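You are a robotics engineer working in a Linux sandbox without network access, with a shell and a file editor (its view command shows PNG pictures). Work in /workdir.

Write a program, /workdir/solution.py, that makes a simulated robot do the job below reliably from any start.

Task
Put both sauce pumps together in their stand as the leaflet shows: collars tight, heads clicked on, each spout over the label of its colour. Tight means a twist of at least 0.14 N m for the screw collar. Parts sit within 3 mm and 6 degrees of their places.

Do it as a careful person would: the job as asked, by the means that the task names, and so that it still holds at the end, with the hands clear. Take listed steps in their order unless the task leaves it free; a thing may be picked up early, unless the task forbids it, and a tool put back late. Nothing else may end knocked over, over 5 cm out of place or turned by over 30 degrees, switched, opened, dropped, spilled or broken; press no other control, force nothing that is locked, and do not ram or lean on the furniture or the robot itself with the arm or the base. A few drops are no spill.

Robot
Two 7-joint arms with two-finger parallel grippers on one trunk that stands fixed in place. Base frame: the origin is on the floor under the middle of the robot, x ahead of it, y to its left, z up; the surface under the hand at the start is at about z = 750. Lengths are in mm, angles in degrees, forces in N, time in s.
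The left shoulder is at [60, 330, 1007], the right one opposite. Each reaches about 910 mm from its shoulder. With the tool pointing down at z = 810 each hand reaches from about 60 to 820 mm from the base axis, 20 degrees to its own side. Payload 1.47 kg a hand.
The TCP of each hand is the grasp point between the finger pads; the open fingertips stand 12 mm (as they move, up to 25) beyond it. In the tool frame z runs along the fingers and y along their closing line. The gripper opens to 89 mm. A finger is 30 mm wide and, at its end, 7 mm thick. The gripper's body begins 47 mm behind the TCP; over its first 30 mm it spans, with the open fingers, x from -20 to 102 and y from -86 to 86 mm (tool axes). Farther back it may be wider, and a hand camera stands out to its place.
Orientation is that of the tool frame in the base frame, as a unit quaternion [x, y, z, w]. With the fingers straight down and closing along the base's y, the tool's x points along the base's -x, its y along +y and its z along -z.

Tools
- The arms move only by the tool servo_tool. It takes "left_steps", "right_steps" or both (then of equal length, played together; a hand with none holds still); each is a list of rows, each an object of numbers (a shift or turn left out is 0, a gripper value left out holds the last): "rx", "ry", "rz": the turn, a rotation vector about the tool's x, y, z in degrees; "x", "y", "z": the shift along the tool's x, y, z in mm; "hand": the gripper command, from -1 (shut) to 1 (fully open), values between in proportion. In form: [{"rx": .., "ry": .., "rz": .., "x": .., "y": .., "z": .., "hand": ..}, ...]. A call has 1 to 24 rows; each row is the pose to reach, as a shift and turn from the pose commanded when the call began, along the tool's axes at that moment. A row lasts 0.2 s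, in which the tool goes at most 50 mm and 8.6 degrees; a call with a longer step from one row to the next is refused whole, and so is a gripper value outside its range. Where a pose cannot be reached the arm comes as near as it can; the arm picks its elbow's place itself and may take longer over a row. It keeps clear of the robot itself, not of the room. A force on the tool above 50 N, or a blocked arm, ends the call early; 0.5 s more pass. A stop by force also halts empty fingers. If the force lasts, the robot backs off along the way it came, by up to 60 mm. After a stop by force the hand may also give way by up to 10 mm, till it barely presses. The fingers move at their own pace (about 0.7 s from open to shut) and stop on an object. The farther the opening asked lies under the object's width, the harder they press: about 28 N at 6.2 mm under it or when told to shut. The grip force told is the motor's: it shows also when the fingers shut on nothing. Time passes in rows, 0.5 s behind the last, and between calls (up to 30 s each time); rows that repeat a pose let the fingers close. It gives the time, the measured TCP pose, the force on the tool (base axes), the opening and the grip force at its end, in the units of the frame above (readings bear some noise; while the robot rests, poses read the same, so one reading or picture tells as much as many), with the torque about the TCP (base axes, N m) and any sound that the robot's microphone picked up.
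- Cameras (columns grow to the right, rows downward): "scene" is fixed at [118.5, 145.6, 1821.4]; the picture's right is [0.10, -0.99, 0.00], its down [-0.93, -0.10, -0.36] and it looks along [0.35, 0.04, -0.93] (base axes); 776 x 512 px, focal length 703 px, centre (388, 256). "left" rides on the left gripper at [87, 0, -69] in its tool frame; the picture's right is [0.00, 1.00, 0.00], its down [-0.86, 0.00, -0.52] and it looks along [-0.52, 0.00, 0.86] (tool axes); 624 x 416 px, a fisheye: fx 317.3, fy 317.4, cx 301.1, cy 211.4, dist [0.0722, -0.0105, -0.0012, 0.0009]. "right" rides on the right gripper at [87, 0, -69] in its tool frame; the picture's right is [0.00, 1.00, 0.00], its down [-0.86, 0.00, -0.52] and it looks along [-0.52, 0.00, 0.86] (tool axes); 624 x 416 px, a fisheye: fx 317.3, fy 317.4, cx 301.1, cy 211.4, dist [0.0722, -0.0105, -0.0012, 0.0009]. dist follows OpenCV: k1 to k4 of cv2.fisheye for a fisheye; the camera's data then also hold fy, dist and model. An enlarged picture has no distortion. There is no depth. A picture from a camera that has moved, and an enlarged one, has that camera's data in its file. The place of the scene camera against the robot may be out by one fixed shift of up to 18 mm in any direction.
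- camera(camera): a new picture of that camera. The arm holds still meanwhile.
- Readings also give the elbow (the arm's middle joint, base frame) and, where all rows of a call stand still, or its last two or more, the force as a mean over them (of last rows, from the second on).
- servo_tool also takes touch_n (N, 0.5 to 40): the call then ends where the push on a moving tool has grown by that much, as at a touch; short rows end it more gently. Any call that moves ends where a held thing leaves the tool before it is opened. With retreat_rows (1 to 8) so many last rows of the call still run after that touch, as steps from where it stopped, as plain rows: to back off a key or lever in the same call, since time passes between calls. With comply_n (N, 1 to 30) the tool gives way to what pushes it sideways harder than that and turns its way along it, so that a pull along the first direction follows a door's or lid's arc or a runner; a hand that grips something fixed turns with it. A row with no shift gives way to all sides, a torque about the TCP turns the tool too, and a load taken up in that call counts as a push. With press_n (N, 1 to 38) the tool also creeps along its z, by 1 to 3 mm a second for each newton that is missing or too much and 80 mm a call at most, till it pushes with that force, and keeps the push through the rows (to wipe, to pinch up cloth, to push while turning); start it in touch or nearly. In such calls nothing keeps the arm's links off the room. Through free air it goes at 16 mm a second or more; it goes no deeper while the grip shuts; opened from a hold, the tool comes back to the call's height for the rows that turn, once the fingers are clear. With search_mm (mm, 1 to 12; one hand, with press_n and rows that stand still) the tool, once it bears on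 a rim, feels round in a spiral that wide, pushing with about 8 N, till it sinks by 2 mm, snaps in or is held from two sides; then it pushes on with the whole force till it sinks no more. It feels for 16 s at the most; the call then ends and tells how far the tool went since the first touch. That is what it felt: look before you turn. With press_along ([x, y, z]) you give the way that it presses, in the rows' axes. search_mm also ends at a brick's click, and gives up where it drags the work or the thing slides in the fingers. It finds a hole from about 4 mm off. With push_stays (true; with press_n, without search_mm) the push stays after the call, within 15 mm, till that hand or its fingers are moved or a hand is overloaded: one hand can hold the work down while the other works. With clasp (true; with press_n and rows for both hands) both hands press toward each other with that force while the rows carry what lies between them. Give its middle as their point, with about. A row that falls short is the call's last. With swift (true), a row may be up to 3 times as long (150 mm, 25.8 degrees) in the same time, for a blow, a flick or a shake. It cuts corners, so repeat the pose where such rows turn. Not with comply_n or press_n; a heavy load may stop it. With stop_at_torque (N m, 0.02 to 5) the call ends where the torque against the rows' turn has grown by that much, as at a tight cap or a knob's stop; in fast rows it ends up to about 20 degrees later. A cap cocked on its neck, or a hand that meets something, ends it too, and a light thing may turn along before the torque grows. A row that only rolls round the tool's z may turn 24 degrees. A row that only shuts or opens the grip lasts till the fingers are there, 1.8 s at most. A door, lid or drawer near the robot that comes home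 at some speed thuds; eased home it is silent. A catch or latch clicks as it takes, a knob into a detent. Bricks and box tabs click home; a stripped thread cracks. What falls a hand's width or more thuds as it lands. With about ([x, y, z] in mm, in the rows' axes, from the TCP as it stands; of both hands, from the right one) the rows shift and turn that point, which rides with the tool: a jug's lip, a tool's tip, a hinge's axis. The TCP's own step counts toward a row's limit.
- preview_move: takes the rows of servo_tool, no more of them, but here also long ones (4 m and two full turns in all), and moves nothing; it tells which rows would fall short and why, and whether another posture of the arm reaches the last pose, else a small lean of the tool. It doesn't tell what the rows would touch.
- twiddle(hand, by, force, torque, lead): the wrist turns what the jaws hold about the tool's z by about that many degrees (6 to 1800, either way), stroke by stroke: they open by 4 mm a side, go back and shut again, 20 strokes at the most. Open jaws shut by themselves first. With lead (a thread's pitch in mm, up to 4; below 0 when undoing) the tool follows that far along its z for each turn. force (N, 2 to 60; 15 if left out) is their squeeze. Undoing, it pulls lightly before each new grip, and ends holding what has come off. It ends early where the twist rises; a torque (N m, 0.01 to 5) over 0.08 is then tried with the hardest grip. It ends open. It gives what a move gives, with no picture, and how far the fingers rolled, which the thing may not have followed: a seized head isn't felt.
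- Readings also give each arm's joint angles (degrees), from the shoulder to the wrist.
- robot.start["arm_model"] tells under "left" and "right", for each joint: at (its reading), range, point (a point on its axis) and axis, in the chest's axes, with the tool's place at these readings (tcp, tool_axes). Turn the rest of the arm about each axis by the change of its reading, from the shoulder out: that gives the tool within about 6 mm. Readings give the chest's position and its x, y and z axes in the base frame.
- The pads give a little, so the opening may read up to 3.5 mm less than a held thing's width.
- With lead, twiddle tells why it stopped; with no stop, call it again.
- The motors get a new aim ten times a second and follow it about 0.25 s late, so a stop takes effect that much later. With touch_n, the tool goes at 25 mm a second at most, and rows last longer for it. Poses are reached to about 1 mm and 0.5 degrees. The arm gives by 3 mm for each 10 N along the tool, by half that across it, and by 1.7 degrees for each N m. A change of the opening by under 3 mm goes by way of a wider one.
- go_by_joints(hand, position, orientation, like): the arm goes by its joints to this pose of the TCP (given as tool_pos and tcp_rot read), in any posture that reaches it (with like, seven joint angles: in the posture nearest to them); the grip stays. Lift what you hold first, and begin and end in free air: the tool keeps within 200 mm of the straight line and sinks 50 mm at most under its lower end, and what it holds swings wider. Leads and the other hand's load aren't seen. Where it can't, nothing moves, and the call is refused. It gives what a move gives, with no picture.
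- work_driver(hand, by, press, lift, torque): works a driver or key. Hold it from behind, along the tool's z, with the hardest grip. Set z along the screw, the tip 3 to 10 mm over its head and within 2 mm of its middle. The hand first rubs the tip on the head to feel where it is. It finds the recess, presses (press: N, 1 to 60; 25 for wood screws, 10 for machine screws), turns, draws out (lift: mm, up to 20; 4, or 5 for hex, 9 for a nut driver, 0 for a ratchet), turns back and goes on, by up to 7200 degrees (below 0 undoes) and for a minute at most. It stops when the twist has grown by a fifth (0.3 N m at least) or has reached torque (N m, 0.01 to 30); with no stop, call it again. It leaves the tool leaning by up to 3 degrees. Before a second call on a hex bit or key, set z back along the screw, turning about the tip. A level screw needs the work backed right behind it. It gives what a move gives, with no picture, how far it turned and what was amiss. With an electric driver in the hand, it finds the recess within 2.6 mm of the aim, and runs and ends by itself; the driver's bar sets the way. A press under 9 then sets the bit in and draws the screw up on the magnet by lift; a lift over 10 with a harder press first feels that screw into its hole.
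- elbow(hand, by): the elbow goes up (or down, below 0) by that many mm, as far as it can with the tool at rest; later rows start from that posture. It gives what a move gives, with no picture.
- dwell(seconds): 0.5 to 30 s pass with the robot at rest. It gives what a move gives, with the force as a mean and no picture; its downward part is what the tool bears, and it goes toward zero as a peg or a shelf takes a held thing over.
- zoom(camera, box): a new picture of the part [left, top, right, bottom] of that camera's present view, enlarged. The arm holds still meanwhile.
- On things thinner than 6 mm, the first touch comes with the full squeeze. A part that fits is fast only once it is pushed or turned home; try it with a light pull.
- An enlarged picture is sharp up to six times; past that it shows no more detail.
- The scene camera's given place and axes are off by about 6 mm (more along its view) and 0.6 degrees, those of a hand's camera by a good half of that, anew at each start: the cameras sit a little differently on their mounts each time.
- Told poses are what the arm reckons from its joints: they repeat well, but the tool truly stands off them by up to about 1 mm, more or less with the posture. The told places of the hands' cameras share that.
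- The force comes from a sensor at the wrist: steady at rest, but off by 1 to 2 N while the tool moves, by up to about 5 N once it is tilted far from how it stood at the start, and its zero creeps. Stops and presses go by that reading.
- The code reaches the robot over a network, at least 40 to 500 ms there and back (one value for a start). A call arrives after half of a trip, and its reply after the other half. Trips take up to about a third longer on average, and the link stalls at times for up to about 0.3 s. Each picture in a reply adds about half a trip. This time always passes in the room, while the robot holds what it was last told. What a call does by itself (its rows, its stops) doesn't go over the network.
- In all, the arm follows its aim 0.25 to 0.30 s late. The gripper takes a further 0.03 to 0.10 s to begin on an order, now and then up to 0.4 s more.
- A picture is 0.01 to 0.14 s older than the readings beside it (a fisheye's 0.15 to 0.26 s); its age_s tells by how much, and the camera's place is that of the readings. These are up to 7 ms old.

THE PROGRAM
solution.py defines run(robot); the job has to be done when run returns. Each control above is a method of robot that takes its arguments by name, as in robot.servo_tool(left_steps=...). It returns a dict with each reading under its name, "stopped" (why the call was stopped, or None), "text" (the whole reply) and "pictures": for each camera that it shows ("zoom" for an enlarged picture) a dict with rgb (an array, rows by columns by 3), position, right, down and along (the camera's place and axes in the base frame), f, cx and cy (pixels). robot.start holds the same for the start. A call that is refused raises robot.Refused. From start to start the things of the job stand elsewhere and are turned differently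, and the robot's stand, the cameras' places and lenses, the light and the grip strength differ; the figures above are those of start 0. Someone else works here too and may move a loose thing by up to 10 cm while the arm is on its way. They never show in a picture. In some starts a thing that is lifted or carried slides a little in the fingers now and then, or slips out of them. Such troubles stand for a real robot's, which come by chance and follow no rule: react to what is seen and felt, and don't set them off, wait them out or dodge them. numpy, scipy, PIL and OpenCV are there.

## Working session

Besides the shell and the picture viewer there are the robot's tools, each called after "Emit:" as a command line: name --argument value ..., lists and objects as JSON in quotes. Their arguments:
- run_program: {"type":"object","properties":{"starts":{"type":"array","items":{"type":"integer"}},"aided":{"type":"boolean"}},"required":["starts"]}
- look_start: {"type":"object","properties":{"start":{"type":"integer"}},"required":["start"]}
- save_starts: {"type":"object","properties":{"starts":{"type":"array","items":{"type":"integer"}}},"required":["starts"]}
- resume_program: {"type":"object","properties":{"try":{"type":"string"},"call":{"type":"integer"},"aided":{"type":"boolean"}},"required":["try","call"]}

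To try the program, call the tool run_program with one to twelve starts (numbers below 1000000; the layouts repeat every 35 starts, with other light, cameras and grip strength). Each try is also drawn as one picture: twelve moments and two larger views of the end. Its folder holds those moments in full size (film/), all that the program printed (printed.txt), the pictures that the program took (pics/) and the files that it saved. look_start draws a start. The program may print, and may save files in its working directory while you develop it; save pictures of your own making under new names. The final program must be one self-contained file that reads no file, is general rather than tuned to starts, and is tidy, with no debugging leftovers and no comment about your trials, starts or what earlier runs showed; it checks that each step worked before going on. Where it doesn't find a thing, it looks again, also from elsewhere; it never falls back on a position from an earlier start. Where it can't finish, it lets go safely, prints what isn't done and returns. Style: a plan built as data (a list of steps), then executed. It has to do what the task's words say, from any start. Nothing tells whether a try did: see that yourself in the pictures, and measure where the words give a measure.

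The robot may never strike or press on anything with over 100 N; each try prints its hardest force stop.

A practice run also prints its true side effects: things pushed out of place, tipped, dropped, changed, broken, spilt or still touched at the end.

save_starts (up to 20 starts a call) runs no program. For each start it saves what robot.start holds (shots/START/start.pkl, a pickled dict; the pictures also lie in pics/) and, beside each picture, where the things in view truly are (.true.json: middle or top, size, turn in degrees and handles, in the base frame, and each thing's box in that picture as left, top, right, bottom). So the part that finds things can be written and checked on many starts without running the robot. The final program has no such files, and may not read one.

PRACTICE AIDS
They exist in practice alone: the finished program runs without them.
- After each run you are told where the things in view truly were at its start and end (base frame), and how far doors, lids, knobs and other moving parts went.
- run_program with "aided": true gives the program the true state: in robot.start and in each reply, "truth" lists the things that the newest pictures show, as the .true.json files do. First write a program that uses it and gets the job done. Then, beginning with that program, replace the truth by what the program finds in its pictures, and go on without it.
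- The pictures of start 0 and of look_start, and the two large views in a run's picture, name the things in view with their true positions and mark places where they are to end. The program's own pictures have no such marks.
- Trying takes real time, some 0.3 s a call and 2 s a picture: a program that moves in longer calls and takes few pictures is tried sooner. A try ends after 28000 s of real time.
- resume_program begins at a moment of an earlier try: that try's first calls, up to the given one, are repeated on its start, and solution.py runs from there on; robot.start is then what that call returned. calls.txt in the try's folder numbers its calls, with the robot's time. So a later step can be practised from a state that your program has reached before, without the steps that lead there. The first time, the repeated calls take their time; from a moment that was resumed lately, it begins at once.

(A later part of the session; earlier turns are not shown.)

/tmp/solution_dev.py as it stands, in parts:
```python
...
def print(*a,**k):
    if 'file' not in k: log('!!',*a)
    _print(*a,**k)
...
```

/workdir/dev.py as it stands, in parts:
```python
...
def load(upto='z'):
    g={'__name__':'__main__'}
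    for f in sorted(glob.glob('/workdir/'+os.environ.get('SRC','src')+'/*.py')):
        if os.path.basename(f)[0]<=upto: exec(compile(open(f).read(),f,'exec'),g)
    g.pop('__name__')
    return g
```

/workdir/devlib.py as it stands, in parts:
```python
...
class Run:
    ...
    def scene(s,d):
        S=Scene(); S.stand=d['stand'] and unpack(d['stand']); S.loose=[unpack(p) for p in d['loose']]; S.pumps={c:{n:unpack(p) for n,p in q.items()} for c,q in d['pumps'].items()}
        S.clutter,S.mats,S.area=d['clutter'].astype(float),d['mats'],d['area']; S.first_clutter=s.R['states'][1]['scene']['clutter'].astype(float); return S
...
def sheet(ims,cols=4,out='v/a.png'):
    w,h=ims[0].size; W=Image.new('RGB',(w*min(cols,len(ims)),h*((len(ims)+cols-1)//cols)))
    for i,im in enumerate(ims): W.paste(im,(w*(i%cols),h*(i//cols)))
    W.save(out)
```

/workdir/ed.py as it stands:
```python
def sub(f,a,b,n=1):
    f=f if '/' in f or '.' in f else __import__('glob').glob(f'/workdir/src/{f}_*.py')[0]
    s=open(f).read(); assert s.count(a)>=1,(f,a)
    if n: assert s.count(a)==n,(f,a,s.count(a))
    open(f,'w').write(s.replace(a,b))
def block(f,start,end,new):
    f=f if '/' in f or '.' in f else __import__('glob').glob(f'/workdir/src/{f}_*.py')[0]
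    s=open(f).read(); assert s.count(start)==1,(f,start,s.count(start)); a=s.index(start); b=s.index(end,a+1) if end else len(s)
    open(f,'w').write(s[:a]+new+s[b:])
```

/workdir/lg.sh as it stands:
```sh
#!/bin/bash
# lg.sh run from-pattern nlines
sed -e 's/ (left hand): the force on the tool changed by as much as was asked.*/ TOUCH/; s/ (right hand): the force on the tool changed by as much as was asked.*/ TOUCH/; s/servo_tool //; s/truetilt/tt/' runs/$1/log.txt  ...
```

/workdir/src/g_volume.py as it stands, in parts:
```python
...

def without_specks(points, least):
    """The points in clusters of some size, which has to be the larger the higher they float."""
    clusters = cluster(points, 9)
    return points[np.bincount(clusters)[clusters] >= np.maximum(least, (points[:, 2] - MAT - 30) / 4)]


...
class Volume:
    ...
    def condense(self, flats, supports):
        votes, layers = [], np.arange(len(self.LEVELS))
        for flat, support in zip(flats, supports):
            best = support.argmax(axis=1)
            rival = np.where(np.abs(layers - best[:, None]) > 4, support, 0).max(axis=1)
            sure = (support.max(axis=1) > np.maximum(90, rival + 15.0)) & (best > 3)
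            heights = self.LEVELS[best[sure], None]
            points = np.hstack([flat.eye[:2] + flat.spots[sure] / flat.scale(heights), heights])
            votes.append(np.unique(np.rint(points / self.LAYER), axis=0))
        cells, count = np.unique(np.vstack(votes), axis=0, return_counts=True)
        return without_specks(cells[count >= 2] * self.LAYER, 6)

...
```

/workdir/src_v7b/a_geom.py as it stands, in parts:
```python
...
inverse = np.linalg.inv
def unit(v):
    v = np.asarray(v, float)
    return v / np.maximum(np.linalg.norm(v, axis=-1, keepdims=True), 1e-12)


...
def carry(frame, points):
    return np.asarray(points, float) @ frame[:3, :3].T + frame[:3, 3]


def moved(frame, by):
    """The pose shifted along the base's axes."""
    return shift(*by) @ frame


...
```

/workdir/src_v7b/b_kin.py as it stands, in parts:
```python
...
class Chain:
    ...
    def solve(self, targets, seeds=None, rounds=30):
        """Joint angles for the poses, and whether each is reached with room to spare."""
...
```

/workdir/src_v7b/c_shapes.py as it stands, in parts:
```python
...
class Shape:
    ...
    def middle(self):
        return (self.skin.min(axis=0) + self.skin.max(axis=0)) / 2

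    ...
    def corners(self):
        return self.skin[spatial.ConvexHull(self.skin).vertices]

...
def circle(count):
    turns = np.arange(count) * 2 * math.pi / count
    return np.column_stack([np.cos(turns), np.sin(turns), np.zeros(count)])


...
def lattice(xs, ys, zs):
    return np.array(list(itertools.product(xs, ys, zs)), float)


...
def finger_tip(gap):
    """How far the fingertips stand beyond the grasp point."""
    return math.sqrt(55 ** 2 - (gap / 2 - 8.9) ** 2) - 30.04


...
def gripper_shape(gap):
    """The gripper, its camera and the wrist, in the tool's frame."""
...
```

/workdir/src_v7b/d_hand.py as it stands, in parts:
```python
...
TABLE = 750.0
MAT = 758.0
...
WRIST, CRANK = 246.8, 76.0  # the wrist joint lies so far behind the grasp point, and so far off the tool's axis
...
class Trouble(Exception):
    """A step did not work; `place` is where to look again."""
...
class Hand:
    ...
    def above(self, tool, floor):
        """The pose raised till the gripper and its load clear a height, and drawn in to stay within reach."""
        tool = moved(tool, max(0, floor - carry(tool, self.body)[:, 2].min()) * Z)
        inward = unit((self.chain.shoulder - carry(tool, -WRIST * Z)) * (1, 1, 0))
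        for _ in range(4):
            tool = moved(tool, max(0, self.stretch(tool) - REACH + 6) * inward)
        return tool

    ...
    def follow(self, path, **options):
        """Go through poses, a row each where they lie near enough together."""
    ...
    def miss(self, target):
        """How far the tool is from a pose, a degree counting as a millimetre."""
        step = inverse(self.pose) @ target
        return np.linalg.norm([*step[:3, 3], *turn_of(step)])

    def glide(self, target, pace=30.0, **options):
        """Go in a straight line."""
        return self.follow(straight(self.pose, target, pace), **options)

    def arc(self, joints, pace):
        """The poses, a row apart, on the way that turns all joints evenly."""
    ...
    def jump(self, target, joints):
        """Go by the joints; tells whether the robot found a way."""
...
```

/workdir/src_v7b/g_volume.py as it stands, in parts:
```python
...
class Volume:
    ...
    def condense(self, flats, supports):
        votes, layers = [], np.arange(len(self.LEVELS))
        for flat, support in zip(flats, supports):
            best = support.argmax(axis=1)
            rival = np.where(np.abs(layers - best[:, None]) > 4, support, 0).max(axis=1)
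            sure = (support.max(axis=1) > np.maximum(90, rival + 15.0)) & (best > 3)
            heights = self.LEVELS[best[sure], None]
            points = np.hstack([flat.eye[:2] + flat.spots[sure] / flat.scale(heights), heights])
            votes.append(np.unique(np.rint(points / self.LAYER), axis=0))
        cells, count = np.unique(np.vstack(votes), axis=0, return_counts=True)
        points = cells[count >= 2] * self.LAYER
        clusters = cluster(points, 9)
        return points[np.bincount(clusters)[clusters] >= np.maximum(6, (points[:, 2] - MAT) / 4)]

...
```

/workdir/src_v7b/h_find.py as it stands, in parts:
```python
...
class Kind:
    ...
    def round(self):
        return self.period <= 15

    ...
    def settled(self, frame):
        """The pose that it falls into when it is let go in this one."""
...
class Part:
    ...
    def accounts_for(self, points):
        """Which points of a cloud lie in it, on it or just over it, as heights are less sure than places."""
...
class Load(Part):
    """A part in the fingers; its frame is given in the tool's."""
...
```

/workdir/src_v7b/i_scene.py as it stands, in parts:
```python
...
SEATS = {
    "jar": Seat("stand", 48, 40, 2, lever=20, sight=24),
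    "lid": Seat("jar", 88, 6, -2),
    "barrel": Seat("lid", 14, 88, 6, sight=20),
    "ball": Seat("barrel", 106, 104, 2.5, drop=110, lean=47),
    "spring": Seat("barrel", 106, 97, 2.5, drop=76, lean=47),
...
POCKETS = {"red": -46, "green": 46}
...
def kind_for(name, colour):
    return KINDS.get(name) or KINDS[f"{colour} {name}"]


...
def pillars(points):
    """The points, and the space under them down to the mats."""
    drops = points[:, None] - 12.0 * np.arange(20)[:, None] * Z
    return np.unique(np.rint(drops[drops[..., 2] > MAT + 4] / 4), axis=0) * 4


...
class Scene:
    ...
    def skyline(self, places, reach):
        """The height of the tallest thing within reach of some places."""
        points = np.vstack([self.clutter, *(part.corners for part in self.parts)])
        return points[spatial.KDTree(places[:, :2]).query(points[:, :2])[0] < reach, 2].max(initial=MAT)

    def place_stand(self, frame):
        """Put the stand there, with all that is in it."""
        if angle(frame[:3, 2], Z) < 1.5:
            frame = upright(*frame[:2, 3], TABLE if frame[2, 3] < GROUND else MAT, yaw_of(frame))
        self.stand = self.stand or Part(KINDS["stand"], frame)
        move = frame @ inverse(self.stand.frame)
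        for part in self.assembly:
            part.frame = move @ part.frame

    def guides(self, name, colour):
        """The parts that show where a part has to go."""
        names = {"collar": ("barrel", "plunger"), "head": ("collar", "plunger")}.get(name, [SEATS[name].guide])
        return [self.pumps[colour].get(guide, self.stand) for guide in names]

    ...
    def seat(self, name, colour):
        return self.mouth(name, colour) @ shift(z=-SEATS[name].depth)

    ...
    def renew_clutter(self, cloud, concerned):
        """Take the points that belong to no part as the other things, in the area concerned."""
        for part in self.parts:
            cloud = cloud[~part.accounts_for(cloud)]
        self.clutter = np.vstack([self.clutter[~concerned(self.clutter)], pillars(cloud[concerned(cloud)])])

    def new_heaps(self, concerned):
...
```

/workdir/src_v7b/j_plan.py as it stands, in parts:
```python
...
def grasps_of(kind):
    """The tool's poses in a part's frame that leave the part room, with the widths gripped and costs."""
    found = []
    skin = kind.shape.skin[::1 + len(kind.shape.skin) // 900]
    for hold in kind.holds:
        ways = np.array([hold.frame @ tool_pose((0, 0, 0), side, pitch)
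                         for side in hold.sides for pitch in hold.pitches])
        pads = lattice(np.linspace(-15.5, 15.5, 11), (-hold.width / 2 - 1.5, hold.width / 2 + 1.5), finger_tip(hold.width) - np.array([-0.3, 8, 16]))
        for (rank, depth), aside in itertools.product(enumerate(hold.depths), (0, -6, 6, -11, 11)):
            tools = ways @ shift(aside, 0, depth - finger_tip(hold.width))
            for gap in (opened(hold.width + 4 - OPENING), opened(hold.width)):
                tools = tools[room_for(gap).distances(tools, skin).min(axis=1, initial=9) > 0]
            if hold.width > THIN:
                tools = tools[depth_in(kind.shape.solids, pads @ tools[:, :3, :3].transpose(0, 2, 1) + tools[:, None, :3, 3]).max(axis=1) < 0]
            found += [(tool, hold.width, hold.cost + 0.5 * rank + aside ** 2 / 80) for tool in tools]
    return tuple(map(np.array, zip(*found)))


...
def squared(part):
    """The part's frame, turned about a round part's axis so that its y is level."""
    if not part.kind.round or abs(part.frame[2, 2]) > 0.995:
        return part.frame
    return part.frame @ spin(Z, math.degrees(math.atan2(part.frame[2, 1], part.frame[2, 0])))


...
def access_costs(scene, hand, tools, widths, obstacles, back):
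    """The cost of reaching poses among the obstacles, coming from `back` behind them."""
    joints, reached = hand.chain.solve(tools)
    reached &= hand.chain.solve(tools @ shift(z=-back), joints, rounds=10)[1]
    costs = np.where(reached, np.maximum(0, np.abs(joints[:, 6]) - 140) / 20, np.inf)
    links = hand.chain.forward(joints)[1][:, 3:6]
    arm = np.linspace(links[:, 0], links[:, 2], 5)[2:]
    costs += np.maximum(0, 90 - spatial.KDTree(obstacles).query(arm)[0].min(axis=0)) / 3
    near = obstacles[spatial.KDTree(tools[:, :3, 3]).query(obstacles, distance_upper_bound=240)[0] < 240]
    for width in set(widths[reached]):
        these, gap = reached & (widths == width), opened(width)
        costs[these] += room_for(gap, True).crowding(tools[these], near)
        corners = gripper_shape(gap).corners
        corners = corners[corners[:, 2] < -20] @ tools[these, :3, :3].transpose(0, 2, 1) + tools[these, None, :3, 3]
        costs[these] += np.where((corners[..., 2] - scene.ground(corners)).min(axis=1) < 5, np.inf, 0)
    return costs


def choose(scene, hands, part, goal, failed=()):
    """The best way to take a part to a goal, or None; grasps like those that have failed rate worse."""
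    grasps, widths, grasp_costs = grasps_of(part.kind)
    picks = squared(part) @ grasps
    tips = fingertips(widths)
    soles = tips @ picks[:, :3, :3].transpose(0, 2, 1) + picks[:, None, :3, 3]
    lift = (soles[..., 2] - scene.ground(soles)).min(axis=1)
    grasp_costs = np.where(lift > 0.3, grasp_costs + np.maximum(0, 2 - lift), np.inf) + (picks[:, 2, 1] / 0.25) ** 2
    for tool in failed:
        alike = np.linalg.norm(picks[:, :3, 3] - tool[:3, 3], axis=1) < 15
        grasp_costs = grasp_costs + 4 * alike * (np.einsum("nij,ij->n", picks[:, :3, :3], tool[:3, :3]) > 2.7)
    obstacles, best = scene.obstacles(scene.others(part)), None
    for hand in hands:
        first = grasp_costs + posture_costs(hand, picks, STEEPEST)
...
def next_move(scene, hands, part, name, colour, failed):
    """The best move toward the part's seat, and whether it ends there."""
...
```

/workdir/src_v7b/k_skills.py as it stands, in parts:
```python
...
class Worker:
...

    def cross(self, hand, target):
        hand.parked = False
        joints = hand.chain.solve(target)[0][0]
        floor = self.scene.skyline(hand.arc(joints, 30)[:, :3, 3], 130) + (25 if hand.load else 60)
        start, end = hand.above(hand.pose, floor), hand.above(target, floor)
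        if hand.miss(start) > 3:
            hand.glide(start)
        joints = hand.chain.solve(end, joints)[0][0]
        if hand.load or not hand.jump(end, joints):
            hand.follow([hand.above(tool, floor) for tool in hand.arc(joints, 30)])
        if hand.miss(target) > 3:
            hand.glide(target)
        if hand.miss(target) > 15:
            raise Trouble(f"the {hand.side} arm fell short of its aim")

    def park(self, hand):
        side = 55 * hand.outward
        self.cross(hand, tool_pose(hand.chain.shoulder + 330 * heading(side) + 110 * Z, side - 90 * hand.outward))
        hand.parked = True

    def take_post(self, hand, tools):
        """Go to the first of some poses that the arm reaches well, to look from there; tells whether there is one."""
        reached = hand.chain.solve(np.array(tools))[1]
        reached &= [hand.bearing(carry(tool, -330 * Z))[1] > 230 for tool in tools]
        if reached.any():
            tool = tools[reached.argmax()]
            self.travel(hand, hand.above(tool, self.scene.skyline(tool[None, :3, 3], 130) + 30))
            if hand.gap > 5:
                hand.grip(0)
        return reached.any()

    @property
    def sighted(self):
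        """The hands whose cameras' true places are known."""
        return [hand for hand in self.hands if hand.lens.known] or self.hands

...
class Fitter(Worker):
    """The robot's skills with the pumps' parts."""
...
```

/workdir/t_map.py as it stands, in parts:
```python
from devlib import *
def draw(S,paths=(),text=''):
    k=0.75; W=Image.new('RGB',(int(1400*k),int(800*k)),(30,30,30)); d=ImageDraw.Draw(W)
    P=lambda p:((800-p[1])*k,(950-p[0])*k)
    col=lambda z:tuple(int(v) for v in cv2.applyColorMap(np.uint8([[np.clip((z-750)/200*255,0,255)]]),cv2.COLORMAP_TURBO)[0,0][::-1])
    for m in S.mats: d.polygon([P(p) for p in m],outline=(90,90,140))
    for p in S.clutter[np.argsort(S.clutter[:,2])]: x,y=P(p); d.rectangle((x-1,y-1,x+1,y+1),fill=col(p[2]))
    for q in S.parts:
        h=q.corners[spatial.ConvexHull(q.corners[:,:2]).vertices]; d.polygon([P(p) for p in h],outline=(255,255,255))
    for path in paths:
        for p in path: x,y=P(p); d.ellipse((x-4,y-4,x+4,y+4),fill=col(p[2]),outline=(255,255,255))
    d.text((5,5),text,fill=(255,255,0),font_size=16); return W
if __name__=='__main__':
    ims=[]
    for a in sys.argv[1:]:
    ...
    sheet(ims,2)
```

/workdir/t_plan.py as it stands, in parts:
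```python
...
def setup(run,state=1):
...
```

```bash
cd /workdir && export OMP_NUM_THREADS=1 OPENBLAS_NUM_THREADS=1 && python3 - <<'E'
from ed import *
sub('g','def without_specks(points, least):','def without_specks(points):')
sub('g','np.maximum(least, (points[:, 2] - MAT - 30) / 4)','np.maximum(6, (points[:, 2] - MAT) / 4)')
sub('g','self.LAYER, 6)','self.LAYER)')
sub('i','''            cloud = cloud[~part.accounts_for(cloud)]
''','''            cloud = cloud[~part.accounts_for(cloud)]
        cloud = without_specks(cloud)
''')
sub('i','''    def place_stand(self, frame):''','''    def relief(self, places):
        """The height to keep above at each of some places.

        Loose parts may have been moved, and tall things may reach higher than they were seen to.
        """
        low = places.reshape(-1, 3).min(axis=0)[:2] - 80
        size = ((places.reshape(-1, 3).max(axis=0)[:2] + 80 - low) // 5).astype(int)
        clutter = self.clutter + 70 * (self.clutter[:, 2:] > MAT + 52) * Z
        heights = np.full(size, MAT + 10)
        for points, berth in [(clutter, 6)] + [(part.skin, 14 if part in self.loose else 6) for part in self.parts]:
            tops = np.zeros(size)
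            cells = ((points[:, :2] - low) // 5).astype(int)
            within = ((cells >= 0) & (cells < size)).all(axis=1)
            np.maximum.at(tops, tuple(cells[within].T), points[within, 2])
            heights = np.maximum(heights, cv2.dilate(tops, cv2.getStructuringElement(cv2.MORPH_ELLIPSE, (2 * berth + 1,) * 2)))
        return heights[tuple(np.moveaxis((places[..., :2] - low) // 5, -1, 0).astype(int))]

    def place_stand(self, frame):''')
block('k','    def cross(self, hand, target):','    def park(self','''    def cross(self, hand, target):
        hand.parked = False
        joints = hand.chain.solve(target)[0][0]
        if not (hand.load and self.carry_low(hand, joints)):
            floor = self.scene.skyline(hand.arc(joints, 30)[:, :3, 3], 130) + (25 if hand.load else 60)
            start, end = hand.above(hand.pose, floor), hand.above(target, floor)
            if hand.miss(start) > 3:
                hand.glide(start)
            joints = hand.chain.solve(end, joints)[0][0]
            if hand.load or not hand.jump(end, joints):
                hand.follow([hand.above(tool, floor) for tool in hand.arc(joints, 30)])
        if hand.miss(target) > 3:
            hand.glide(target)
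        if hand.miss(target) > 15:
            raise Trouble(f"the {hand.side} arm fell short of its aim")

    def low_way(self, hand, joints):
        """The poses on the way to a posture that keep the load no higher than what lies under it demands."""
        way = np.array([hand.pose, *hand.arc(joints, 30)])
        wrist = np.vstack([radius * circle(16) for radius in (85, 125)]) - WRIST * Z
        bulk = carry_each(way, np.vstack([gripper_shape(round(hand.gap)).skin, wrist, hand.load.skin]))
        heights = way[:, 2, 3] + (self.scene.relief(bulk) + 25 - bulk[..., 2]).max(axis=1)
        heights = ndimage.grey_dilation(heights, structure=np.minimum(0, 50.0 - 50 * np.abs(np.arange(-5, 6))), mode="nearest")
        return [hand.above(moved(tool, (height - tool[2, 3]) * Z), TABLE) for tool, height in zip(way, heights)]

    def carry_low(self, hand, joints):
        """Carry the load where it cannot fall far, if the arm can go that way; tells whether it got there."""
        way = self.low_way(hand, joints)
        if not hand.chain.solve(np.array(way))[1].all():
            return False
        hand.glide(way[0])
        hand.follow(way[1:])
        return hand.miss(way[-1]) <= 4

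''')
sub('a','''def moved(frame, by):''','''def carry_each(frames, points):
    """The points as each of the frames carries them."""
    return points @ frames[:, :3, :3].transpose(0, 2, 1) + frames[:, None, :3, 3]


def moved(frame, by):''')
sub('j','''pads @ tools[:, :3, :3].transpose(0, 2, 1) + tools[:, None, :3, 3]''','carry_each(tools, pads)')
sub('j','''corners[corners[:, 2] < -20] @ tools[these, :3, :3].transpose(0, 2, 1) + tools[these, None, :3, 3]''','carry_each(tools[these], corners[corners[:, 2] < -20])')
sub('j','''tips @ picks[:, :3, :3].transpose(0, 2, 1) + picks[:, None, :3, 3]''','carry_each(picks, tips)')
sub('j','''        pads = lattice(np.linspace(-15.5, 15.5, 11), (-hold.width / 2 - 1.5, hold.width / 2 + 1.5), finger_tip(hold.width) - np.array([-0.3, 8, 16]))
''','''        half, tip = hold.width / 2 + 1.5, finger_tip(hold.width)
        pads = lattice(np.linspace(-15.5, 15.5, 11), (-half, half), (tip + 0.3, tip - 8, tip - 16))
''')
sub('j','depth - finger_tip(hold.width))','depth - tip)')
E
sed -n 44,60p src/a_geom.py
cat > t_low.py <<'E'
from t_plan import *
from t_map import draw
ims=[]
for run in sys.argv[1:]:
    S,H=setup(run); S.clutter=pillars(without_specks(S.clutter)); W=Fitter.__new__(Fitter); W.scene=S; W.hands=H; paths=[]; print(run)
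    for name,colour in itertools.product(SEATS,POCKETS):
        c=[p for p in S.loose if p.kind is kind_for(name,colour)]
        if not c: continue
        p=c[0]
        for k in range(4):
            m,direct=next_move(S,H,p,name,colour,[])
            if not m: break
            h=m.hand; h.pose=moved(m.tool,26*Z); h.joints=h.chain.solve(h.pose)[0][0]; h.gap=m.width
            grasp=inverse(squared(p))@m.tool
            h.load=Load(p.kind,inverse(m.tool)@p.frame,grasp=grasp,width=m.width,origin=squared(p)); S.loose.remove(p)
            if direct:
                over=moved(m.target@grasp,(SEATS[name].depth+SEATS[name].stem+45)*Z)
                t=h.above(moved(over,-55*unit(over[:3,0]*(1,1,0))),S.skyline(S.guides(name,colour)[0].middle[None],170)+20)
            else: t=moved(m.target@grasp,25*Z)
            j=h.chain.solve(t)[0][0]; t0=time.time(); way=W.low_way(h,j); ok=h.chain.solve(np.array(way))[1]
            low=lambda T:round(carry(T,h.load.corners)[:,2].min()-750)
            print(f'  {name:8}',direct,ok.all(),f'{time.time()-t0:.2f}s old',round(S.skyline(h.arc(j,30)[:,:3,3],130)+25-750),'new',[low(T) for T in way],'end',low(t))
            paths.append([(*T[:2,3],low(T)+750) for T in way]); h.load=None
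            if direct: break
            p.frame=p.kind.settled(m.target); S.loose.append(p)
        S.pumps[colour][name]=Part(p.kind,S.seat(name,colour))
    S0,_=setup(run); ims.append(draw(S0,paths,run))
sheet(ims,2)
E
python3 t_low.py 022_start70 022_start96 022_start101 022_start102
```

```text
    """The pose made of a shift and a rotation vector."""
    return pose(Rotation.from_rotvec(six[3:], degrees=True).as_matrix(), six[:3])


def carry(frame, points):
    return np.asarray(points, float) @ frame[:3, :3].T + frame[:3, 3]


def carry_each(frames, points):
    """The points as each of the frames carries them."""
    return points @ frames[:, :3, :3].transpose(0, 2, 1) + frames[:, None, :3, 3]


def moved(frame, by):
    """The pose shifted along the base's axes."""
    return shift(*by) @ frame

022_start70
  jar      True True 0.16s old 84 new [43, 50, 50, 73, 73, 73, 73, 73, 73, 73, 73, 73, 73, 73, 84, 84, 84, 84, 84, 84, 84] end 93
  jar      True True 0.14s old 121 new [46, 46, 46, 46, 46, 46, 45, 43, 43, 43, 43, 43, 43, 43, 50, 50, 50, 50, 51, 51, 73, 73, 73, 73, 73, 73, 73, 73, 73, 73, 73, 73, 73, 73] end 116
  lid      True True 0.11s old 121 new [50, 51, 51, 51, 51, 51, 73, 121, 121, 121, 121, 121, 121, 121, 121, 121, 121] end 141
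  lid      True True 0.08s old 134 new [43, 43, 59, 67, 115, 116, 118, 118, 119, 120, 120, 120, 121, 121] end 141
  barrel   True True 0.09s old 134 new [58, 59, 59, 81, 84, 84, 84, 84, 126, 131, 134, 134, 134, 134, 134] end 149
  barrel   True True 0.08s old 147 new [43, 43, 43, 53, 79, 129, 134, 134, 134, 134, 134] end 149
  ball     True True 0.11s old 147 new [119, 121, 159, 159, 159, 159, 150, 117, 101, 59, 82, 84, 84, 84, 84, 129, 145, 145] end 167
  ball     True True 0.09s old 147 new [59, 59, 59, 59, 71, 71, 80, 80, 80, 126, 143, 147, 147, 147, 147, 147] end 167
  spring   True True 0.06s old 147 new [79, 129, 129, 134, 147, 147, 147, 147, 147, 147] end 167
  spring   True True 0.07s old 147 new [47, 49, 59, 66, 67, 67, 67, 67, 66, 59, 59, 59, 52, 52, 78, 129, 147, 147] end 167
  plunger  False True 0.04s old 99 new [161, 161, 161, 154, 144, 112, 108, 103] end 25
  plunger  True True 0.07s old 147 new [49, 56, 96, 129, 131, 133, 134, 134, 131, 129, 125, 113, 100, 79, 63, 52, 82, 131, 146, 148, 147, 147, 147, 148] end 167
  plunger  True True 0.05s old 180 new [54, 80, 83, 83, 101, 106, 106, 106, 85, 65, 73, 78, 129, 147, 147, 147, 147] end 175
  collar   True True 0.09s old 180 new [67, 67, 67, 67, 67, 67, 67, 67, 67, 63, 59, 59, 59, 59, 59, 59, 59, 59, 59, 59, 59, 59, 57, 57, 57, 67, 77, 85, 116, 125, 129, 129, 134, 134, 147, 180, 180] end 200
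  collar   True True 0.04s old 180 new [45, 66, 75, 125, 129, 146, 180, 180, 180, 181, 181, 180] end 200
  head     True True 0.08s old 180 new [56, 56, 56, 48, 48, 48, 48, 51, 51, 51, 51, 43, 43, 43, 43, 43, 43, 43, 43, 43, 43, 43, 55, 63, 67, 72, 79, 109, 109, 118, 118, 129, 129, 129, 129, 129, 147, 147, 158, 158, 158, 159] end 200
  head     True True 0.05s old 194 new [43, 43, 48, 59, 59, 59, 59, 59, 59, 59, 57, 102, 119, 132, 135, 159, 159] end 200
022_start96
  jar      True True 0.12s old 120 new [120, 120, 120, 120, 120, 120, 120, 120, 120, 120, 120, 120, 120, 120, 120, 120, 120, 73, 91, 91, 91, 91, 91, 91, 91] end 93
  jar      True True 0.10s old 121 new [43, 43, 43, 43, 43, 43, 73, 73, 73, 73, 73, 73, 73, 73, 73, 73, 91, 91, 91] end 116
  lid      True True 0.10s old 121 new [46, 47, 46, 46, 46, 58, 72, 115, 121, 121, 121, 121, 121, 121, 121, 121, 121, 121, 121] end 141
  lid      True True 0.10s old 134 new [50, 50, 50, 43, 43, 43, 43, 66, 115, 121, 121, 121, 123, 123] end 141
  barrel   True True 0.09s old 134 new [158, 161, 161, 161, 161, 161, 111, 67, 67, 57, 79, 129, 134, 134] end 149
  barrel   True True 0.13s old 147 new [51, 51, 51, 56, 59, 59, 59, 59, 59, 59, 59, 59, 56, 51, 51, 51, 51, 51, 51, 73, 79, 129, 131, 147, 147, 147, 147, 147, 147, 147, 147, 147, 147, 147, 147, 147] end 149
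  ball     True True 0.11s old 147 new [43, 47, 49, 49, 51, 51, 51, 51, 51, 51, 51, 51, 51, 51, 51, 51, 51, 51, 51, 66, 66, 69, 72, 75, 78, 118, 127, 132, 132, 132, 145, 145, 145] end 167
  ball     True True 0.11s old 147 new [44, 49, 51, 51, 51, 51, 78, 128, 142, 147, 147, 147, 147, 147, 147, 147, 147, 147] end 167
  spring   True True 0.04s old 147 new [82, 129, 134, 147, 147, 147, 147, 147, 147] end 167
  spring   True True 0.06s old 147 new [94, 94, 94, 45, 59, 67, 67, 67, 67, 67, 67, 67, 67, 58, 73, 85, 128, 129, 129, 133, 147, 147] end 167
  plunger  True True 0.07s old 147 new [43, 43, 43, 43, 43, 43, 43, 43, 43, 59, 67, 67, 67, 67, 67, 67, 67, 67, 67, 67, 67, 67, 67, 67, 67, 59, 59, 73, 79, 129, 134, 144, 145] end 167
  plunger  True True 0.10s old 180 new [43, 43, 43, 43, 43, 59, 59, 59, 67, 67, 67, 67, 67, 79, 129, 147, 180, 180, 180, 180] end 175
  collar   True True 0.06s old 180 new [69, 75, 125, 129, 134, 167, 180, 180, 180, 180, 180] end 200
  collar   True True 0.08s old 180 new [43, 56, 67, 67, 67, 67, 67, 67, 67, 67, 83, 129, 158, 180, 180, 180, 180, 180, 180, 180] end 200
  head     True True 0.06s old 180 new [43, 61, 67, 70, 79, 109, 124, 127, 129, 154, 156, 156, 156, 156, 176, 178, 178, 178, 178] end 200
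  head     True True 0.08s old 194 new [43, 61, 62, 73, 73, 117, 117, 129, 129, 129, 178, 180, 181, 191, 193, 193, 193, 193, 193, 193, 192, 192, 192, 192, 190, 190, 188, 188, 189, 185, 178] end 200
022_start101
  jar      False True 0.15s old 120 new [113, 114, 113, 112, 112, 111, 110, 108, 106, 109, 114, 115, 116, 116, 117, 115, 116, 114, 109, 105, 99, 95, 93, 91, 92, 86, 84, 75, 75, 75, 75, 75] end 25
  jar      False True 0.12s old 94 new [73, 71, 71, 70, 69, 68, 65, 64, 63, 60, 58, 56, 55, 53, 53, 53, 52, 49, 48, 46, 48, 50, 51, 53, 54] end 25
  jar      True True 0.11s old 120 new [51, 73, 73, 73, 73, 73, 73, 73, 73, 73, 73, 73, 73, 73, 73, 73, 73] end 110
  jar      True True 0.12s old 121 new [59, 59, 73, 121, 121, 121, 121, 121, 121, 121, 121, 121, 121, 121, 121, 121, 121, 121] end 116
  lid      True True 0.15s old 121 new [43, 43, 43, 43, 43, 43, 51, 51, 53, 59, 59, 59, 59, 59, 67, 73, 115, 121, 121, 121, 121, 121, 121] end 141
  lid      True True 0.08s old 134 new [72, 122, 129, 129, 133, 133, 134, 134, 134] end 141
  barrel   True True 0.10s old 134 new [94, 94, 94, 94, 94, 94, 129, 131, 134, 134, 134, 134, 134, 134] end 149
  barrel   True True 0.11s old 219 new [59, 59, 58, 58, 58, 46, 47, 47, 58, 59, 59, 89, 94, 94, 94, 94, 94, 94, 94, 94, 94, 94, 131, 134, 134, 134, 134, 134, 147, 147] end 149
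  ball     True True 0.10s old 147 new [59, 59, 59, 67, 67, 84, 95, 95, 96, 96, 96, 88, 89, 64, 73, 75, 81, 131, 134, 136, 137, 142, 142, 143, 142, 142, 137, 137, 138, 146, 146, 146] end 167
  ball     True True 0.07s old 147 new [84, 84, 49, 51, 51, 75, 125, 129, 131, 141, 142, 142] end 167
  spring   False True 0.07s old 227 new [56, 58, 58, 58, 58, 58, 58, 59, 109, 109] end 25
  spring   True True 0.08s old 227 new [125, 125, 75, 44, 94, 94, 94, 94, 94, 94, 129, 147, 147, 147, 147, 147] end 167
  spring   False True 0.07s old 147 new [59, 58, 58, 84, 134, 147, 147, 147, 147, 147, 133, 123, 81, 63, 47] end 25
  spring   True True 0.07s old 147 new [43, 43, 43, 44, 44, 73, 114, 131, 131, 135, 139, 149, 149, 149, 149, 149, 149, 148, 148, 148, 148, 148, 147, 147, 147, 147, 147] end 167
  plunger  True True 0.05s old 147 new [94, 94, 94, 129, 134, 147, 147, 147, 147, 147, 147, 147, 147, 147] end 167
  plunger  True True 0.06s old 180 new [51, 51, 48, 43, 72, 73, 118, 129, 129, 133, 134, 138, 147, 147, 147, 147, 147, 147, 147, 147, 147, 180, 180] end 175
  collar   False True 0.06s old 180 new [67, 117, 127, 127, 127, 121, 115, 86, 67, 67, 67, 63, 73, 80, 80, 80, 69, 51, 51, 83, 83] end 25
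  collar   True True 0.04s old 180 new [131, 131, 81, 68, 88, 129, 143, 180, 180, 180, 180, 180] end 200
  collar   True True 0.05s old 180 new [43, 43, 51, 57, 59, 59, 59, 60, 63, 67, 67, 67, 67, 67, 67, 67, 67, 67, 65, 59, 110, 127, 132, 177, 178] end 200
  head     True True 0.03s old 180 new [43, 47, 68, 116, 129, 129, 129, 129, 145, 158, 158] end 200
  head     False True 0.04s old 129 new [45, 45, 44, 45, 44, 44, 44, 44, 43, 43, 43, 43, 44, 44, 44, 45, 45, 44, 44] end 25
  head     True True 0.03s old 194 new [43, 43, 43, 60, 75, 117, 129, 129, 134, 146, 158, 158] end 200
022_start102
  jar      True True 0.10s old 126 new [54, 54, 54, 54, 54, 54, 69, 119, 120, 121, 122, 122, 122, 122, 122, 122, 122, 122, 122, 122, 122, 123, 123, 123, 123, 123, 124, 124, 124, 124, 124, 124, 124, 124, 124, 123, 123] end 126
  jar      True True 0.06s old 131 new [44, 91, 120, 121, 122, 122, 122, 130, 131, 132, 132] end 126
  lid      True True 0.09s old 121 new [48, 48, 52, 52, 52, 52, 52, 52, 52, 52, 52, 52, 52, 48, 47, 43, 43, 43, 43, 43, 43, 43, 43, 67, 115, 121, 121, 121, 121, 121, 121, 121, 121] end 141
  lid      True True 0.08s old 134 new [43, 43, 43, 43, 43, 43, 43, 43, 43, 43, 50, 70, 105, 114, 120, 121, 127, 128, 128, 128, 133, 133, 133, 133, 133, 133, 131, 131, 131] end 141
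  barrel   True True 0.07s old 134 new [43, 43, 43, 43, 43, 43, 43, 43, 73, 73, 73, 79, 129, 129, 129, 129, 129, 131, 134, 134, 134, 134, 134, 134] end 149
  barrel   True True 0.07s old 147 new [89, 89, 59, 59, 59, 59, 59, 59, 59, 43, 79, 129, 134, 134, 134, 134, 134, 134, 134] end 149
  ball     True True 0.09s old 147 new [49, 49, 43, 43, 43, 43, 43, 43, 43, 43, 43, 43, 43, 59, 109, 109, 109, 109, 118, 118, 127, 127, 127, 129, 132, 132, 132, 145, 145, 145, 145] end 167
  ball     True True 0.06s old 147 new [127, 127, 129, 129, 129, 129, 129, 129, 129, 129, 129, 129, 130, 130, 130, 130, 130, 130, 134, 143, 143, 143, 143, 143, 143, 143, 143, 143, 143, 143, 143] end 167
  spring   True True 0.06s old 147 new [94, 94, 94, 94, 94, 94, 94, 94, 129, 134, 147, 147, 147, 147, 147, 147] end 167
  spring   True True 0.06s old 147 new [122, 126, 161, 161, 161, 161, 161, 118, 68, 59, 59, 59, 43, 43, 80, 129, 134, 134] end 167
  plunger  True True 0.08s old 147 new [43, 43, 43, 43, 43, 43, 43, 43, 43, 43, 43, 43, 43, 43, 70, 73, 73, 73, 76, 126, 129, 129, 129, 129, 129, 129, 134, 134, 134, 147, 147] end 167
  plunger  True True 0.09s old 180 new [43, 43, 43, 43, 43, 55, 58, 59, 59, 59, 59, 59, 59, 59, 59, 59, 59, 59, 59, 59, 59, 59, 58, 43, 43, 43, 43, 76, 126, 129, 133, 144, 144] end 175
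  collar   True True 0.06s old 180 new [43, 43, 43, 43, 43, 43, 43, 69, 73, 79, 125, 125, 125, 125, 129, 129, 129, 129, 131, 131, 134, 143, 143, 143, 143, 147, 147, 147, 180, 180, 180] end 200
  collar   True True 0.05s old 180 new [43, 43, 43, 48, 59, 59, 59, 59, 59, 59, 59, 59, 58, 68, 118, 130, 180, 180] end 200
  head     True True 0.05s old 180 new [43, 43, 43, 51, 57, 57, 57, 57, 57, 56, 51, 51, 51, 51, 51, 77, 127, 151, 175, 178, 178, 178, 178] end 200
  head     True True 0.04s old 194 new [61, 61, 61, 61, 59, 59, 59, 59, 51, 77, 127, 131, 177, 178, 178, 178] end 200
```

```bash
cd /workdir && cat > /tmp/mv.py <<'E'
import pickle,glob,numpy as np
for f in sorted(glob.glob('runs/0[12]*/rec.pkl')):
    try: R=pickle.load(open(f,'rb'))
    except Exception as e: continue
    seen={}
    for v in R['views']:
        for t in v.get('truth') or []:
            if t['name'] in('pump stand','full napkin box','sauce pump leaflet','jar drying board','pump drying board'): seen.setdefault(t['name'],[]).append(t['centre'])
    out={k:round(float(np.linalg.norm(np.array(c)-c[0],axis=1).max())) for k,c in seen.items()}
    out={k:d for k,d in out.items() if d>3}
    if out: print(f.split('/')[1],out)
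E
python3 /tmp/mv.py; grep -c "" /dev/null; grep -h "not where" runs/02[012]_*/printed.txt | sort | uniq -c
```

```text
018_start1 {'pump stand': 5}
0
      2 While trying to fit the barrel of the green pump: the barrel is not where it was thought to be.
      3 While trying to fit the collar of the green pump: the collar is not where it was thought to be.
      7 While trying to fit the collar of the green pump: the plunger is not where it was thought to be.
      1 While trying to fit the collar of the red pump: the collar is not where it was thought to be.
      1 While trying to fit the head of the red pump: the red head is not where it was thought to be.
      8 While trying to fit the jar of the green pump: the jar is not where it was thought to be.
      1 While trying to fit the jar of the red pump: the jar is not where it was thought to be.
      1 While trying to fit the lid of the green pump: the jar is not where it was thought to be.
      3 While trying to fit the lid of the green pump: the lid is not where it was thought to be.
      1 While trying to fit the lid of the red pump: the jar is not where it was thought to be.
      2 While trying to fit the plunger of the green pump: the plunger is not where it was thought to be.
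      1 While trying to fit the spring of the green pump: the spring is not where it was thought to be.
```

```bash
cd /workdir && ./lg.sh 022_start104 "== find" 14; echo; grep -n "other way" -B6 -A8 runs/022_start104/log.txt | cut -c1-190 | tr -s ' ' | tail -n +1 | head -40; echo; ./lg.sh 022_start101 "== find" 8;  sed -n 48,66p runs/022_start101/log.txt | cut -c1-190 | tr -s ' '
```

```text
 0 #0 == find the stand and the parts
 52 #34 scene0 10 views: gh:2.7 bal:2.6 bal:2.4 lid:2.2 jar:2.4(t11) lid:2.4(t7) col:2.1 plu:2.0 col:2.0 spr:1.9 spr:1.9 rh:1.6 bar:1.3 missing {'jar': 1, 'barrel': 1, 'plunger': 1}
 106 #59 scene1 18 views: gh:2.8 rh:2.6 bal:2.6 bal:2.4 col:2.3 bar:2.3 jar:2.2 col:2.2 bar:2.2 plu:2.1 jar:2.3(t169) lid:2.3(t7) lid:2.0 spr:1.8 plu:1.8 spr:1.7 missing {}
 106 #59 == fit the jar of the red pump
 106 #59 pick jar [678.6 613.8 801.3] t0 cost 0.0 left tilt 0 yaw 120 tip [-0. 0. 54.] w52.0
 137 #63 fit0 v18 jar b=3.04 d=[ 0.6 -0.3 -0.4] r=[-0.1 0.3 -0.1] tilt 0.2 err [ 0.2 -1.4 -1.1] tt 0
 142 #66 fit1 v19 jar b=2.53 d=[0.2 0.1 0.2] r=[-0. -0.1 -0.1] tilt 0.1 err [ 0.4 -1.3 -0.9] tt 0
 148 #70 weigh [-0.3 -0.1 -0.9] 1.0 gap 52.1
 150 #71 gap 52.1 sq 27.6
 150 #71 insert jar red [572.8 245.1 758. ]
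 158 #76 fit2 v20 held jar b=2.28 d=[0.3 0. 0.5] r=[-0.4 0.2 -0.2] tilt 0.7 err [ 0.4 -1.7 -0.7] tt 0
 158 #76 fit3 v20 stand b=2.27 d=[ 0.4 0.2 -0.2] r=[0. 0. 0.3] tilt 0.0 err [ 0. -1.9 -0.2] tt 0
 163 #80 fit4 v21 held jar b=2.19 d=[ 0.1 -0.2 -0.1] r=[ 0.1 -0. 0.2] tilt 0.5 err [ 0.3 -1.4 -0.6] tt 1
 163 #80 fit5 v21 stand b=2.14 d=[ 0.4 0. -0.5] r=[-0.1 0. -0.3] tilt 0.1 err [ 0.4 -1.8 -0.5] tt 0
 169 #82 . [572.9 245.5 834.2] F [-0.2 0. 0.2] gap 52.1 ['stopped in row 17 : TOUCH']

19- 169 #82 let_go foot [573.5 245.4 758.1]
20- 173 #86 fit6 v22 jar b=2.78 d=[-0.1 0. -0.8] r=[0.1 0.3 0.2] tilt 0.2 err [ 0.3 -1.6 -0.7] truetilt 0
21- 173 #86 install jar red misfit [-0.1 0.1 -0.7 0.2 0.1 0.1]
22- 173 #86 == fit the jar of the green pump
23- 173 #86 pick jar [463.9 647. 797.7] t169 cost 20.5 left tilt 46 yaw 26 tip [ 0. -25.6 66.4] w52.0
24- 182 #92 fit7 v23 jar b=3.30 d=[ 0.9 0.1 -0.5] r=[-0.2 0. 0.1] tilt 168.9 err [ 0.8 -1. -0.8] truetilt 11
25: 182 #92 !! While trying to fit the jar of the green pump: the jar lies the other way up.
26- 184 #94 pick jar [465.1 647. 796.6] t11 cost 1.6 left tilt 11 yaw 15 tip [ 0. -0. 54.] w52.0
27- 190 #98 fit8 v24 jar b=3.10 d=[-1.6 -0.4 0.5] r=[-0. -0. -0.1] tilt 11.1 err [-0.5 -1.3 -0.9] truetilt 11
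28- 194 #99 . servo_tool [460.1 659.7 867.6] F [-0.3 -0.1 -0.1] gap 74.1 []
29- 195 #101 fit9 v25 jar b=2.92 d=[0. 0. 0.3] r=[-0. 0.1 -0. ] tilt 11.1 err [-0.5 -1.3 -0.6] truetilt 11
30- 199 #103 . servo_tool [462. 652.6 829. ] F [-0.1 -0.1 -0.4] gap 66.0 []
31- 201 #105 weigh [ 0.2 0.2 -1. ] 1.0 gap 52.1
32- 202 #106 gap 52.1 sq 28.0
33- 202 #106 insert jar green [665.3 239. 758. ]

 0 #0 == find the stand and the parts
 55 #34 scene0 10 views: rh:2.8 gh:2.3 lid:2.3 bal:2.2 jar:2.2 lid:2.0 bar:2.0 bar:1.8 plu:1.7 bal:1.7 plu:1.6 col:1.8(t16) spr:1.4 missing {'stand': 1, 'jar': 1, 'spring': 1, 'collar': 1}
 154 #65 fit0 v18 closer barrel b=1.59>2.51 at [ 469.9 -211.5 802.1] tilt 0 err [-0.1 -0.5 -0.9] tt 0
 167 #73 fit1 v20 closer spring b=1.38>3.03 at [ 588.5 -333.6 780. ] tilt 0 err [ 0.5 -0.6 -1. ] tt 0
 181 #79 fit2 v22 closer spring b=0.87>4.29 at [ 783.4 -101.9 758.2] tilt 90 err [ 0.4 -0.9 -0.8] tt 90
 181 #79 scene1 17 views: rh:2.8 lid:2.5 jar:2.7(t175) lid:2.3 bal:2.2 gh:2.2 jar:2.1 col:2.0 plu:1.8 bar:1.8 bal:1.8 plu:1.7 bar:2.5 col:1.6(t16) spr:3.0 spr:4.3(t90) missing {}
 181 #79 == fit the jar of the red pump
 181 #79 pick jar [640.6 351.3 801. ] t0 cost 0.3 left tilt 0 yaw 101 tip [ 0. -0. 54.] w52.0
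 195 #84 fit3 v23 jar b=3.07 d=[ 0. -0.6 -0.5] r=[ 0.2 -0.1 -0.1] tilt 0.2 err [ 1.6 -1.3 -1.4] tt 0
 315 #153 . servo_tool [672.8 462.4 839.3] F [ 1.4 -2.6 0.1] gap 51.8 []
 318 #154 . servo_tool [673. 462.6 832. ] F [ 1.7 -2.6 1.1] gap 51.8 ['stopped in row 8 : TOUCH']
 318 #154 let_go foot [676.7 455.5 759.1]
 322 #158 fit17 v35 jar b=1.89 d=[ 0.8 0.2 -1. ] r=[-0.7 -0.6 0.6] tilt 0.9 err [ 2.6 -2.3 -0.2] truetilt 180
 322 #158 pick jar [677.6 455.7 801.8] t1 cost 1.1 left tilt 1 yaw -59 tip [ 0. -0. 54.] w52.0
 329 #163 fit18 v36 jar b=1.37 d=[-1.6 2.4 0.8] r=[ 0.6 0.5 -1.4] tilt 0.2 err [1. 0.1 0.6] truetilt 180
 329 #163 !! While trying to fit the jar of the green pump: the jar lies the other way up.
 332 #165 pick jar [675.7 458. 800. ] t180 cost 19.9 left tilt 45 yaw -60 tip [-0. 25.6 66.4] w52.0
 338 #170 fit19 v37 jar b=3.15 d=[ 0.9 -1.6 -0.1] r=[-0.2 -0.1 0.1] tilt 179.7 err [ 1.6 -1.6 -2.1] truetilt 180
 343 #171 . servo_tool [641.6 517. 821.1] F [ 1.3 -2.7 0.7] gap 74.2 []
 344 #173 fit20 v38 jar b=1.48 d=[ 0.1 -0.2 -0.3] r=[-0. -0. -0.] tilt 179.7 err [63.7 32.2 -2.4] truetilt 180
 344 #173 !! While trying to fit the jar of the green pump: the jar is not where it was thought to be.
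 348 #175 look_round [676.6 456.4 799.9]
 380 #197 fit21 v45 closer jar b=1.97>1.94 at [614.3 423.6 800.5] tilt 180 err [ 1.3 -0.4 -1.5] truetilt 180
 380 #197 scene2 5 views: rh:2.8 lid:2.3 bal:2.2 gh:2.2 col:2.0 plu:1.8 bar:1.8 bal:1.8 plu:1.7 bar:2.5 col:1.6(t16) spr:3.0 spr:4.3(t90) lid:2.5 jar:1.9(t180) missing {}
 380 #197 pick jar [614.3 423.6 800.5] t180 cost 19.4 left tilt 45 yaw -66 tip [ 0. 8.5 30.5] w52.0
 389 #202 fit22 v46 jar b=2.73 d=[ 0.6 -0.7 -0.9] r=[-0.3 -0.2 -0. ] tilt 179.9 err [ 1.9 -1.1 -2.4] truetilt 180
 394 #203 . servo_tool [600.5 455.2 857.4] F [ 1.6 -2.9 0.6] gap 73.9 []
 395 #205 fit23 v47 jar b=2.81 d=[ 0.1 -0. -0.4] r=[-0. -0.1 0. ] tilt 179.9 err [ 2. -1.2 -2.9] truetilt 180
```

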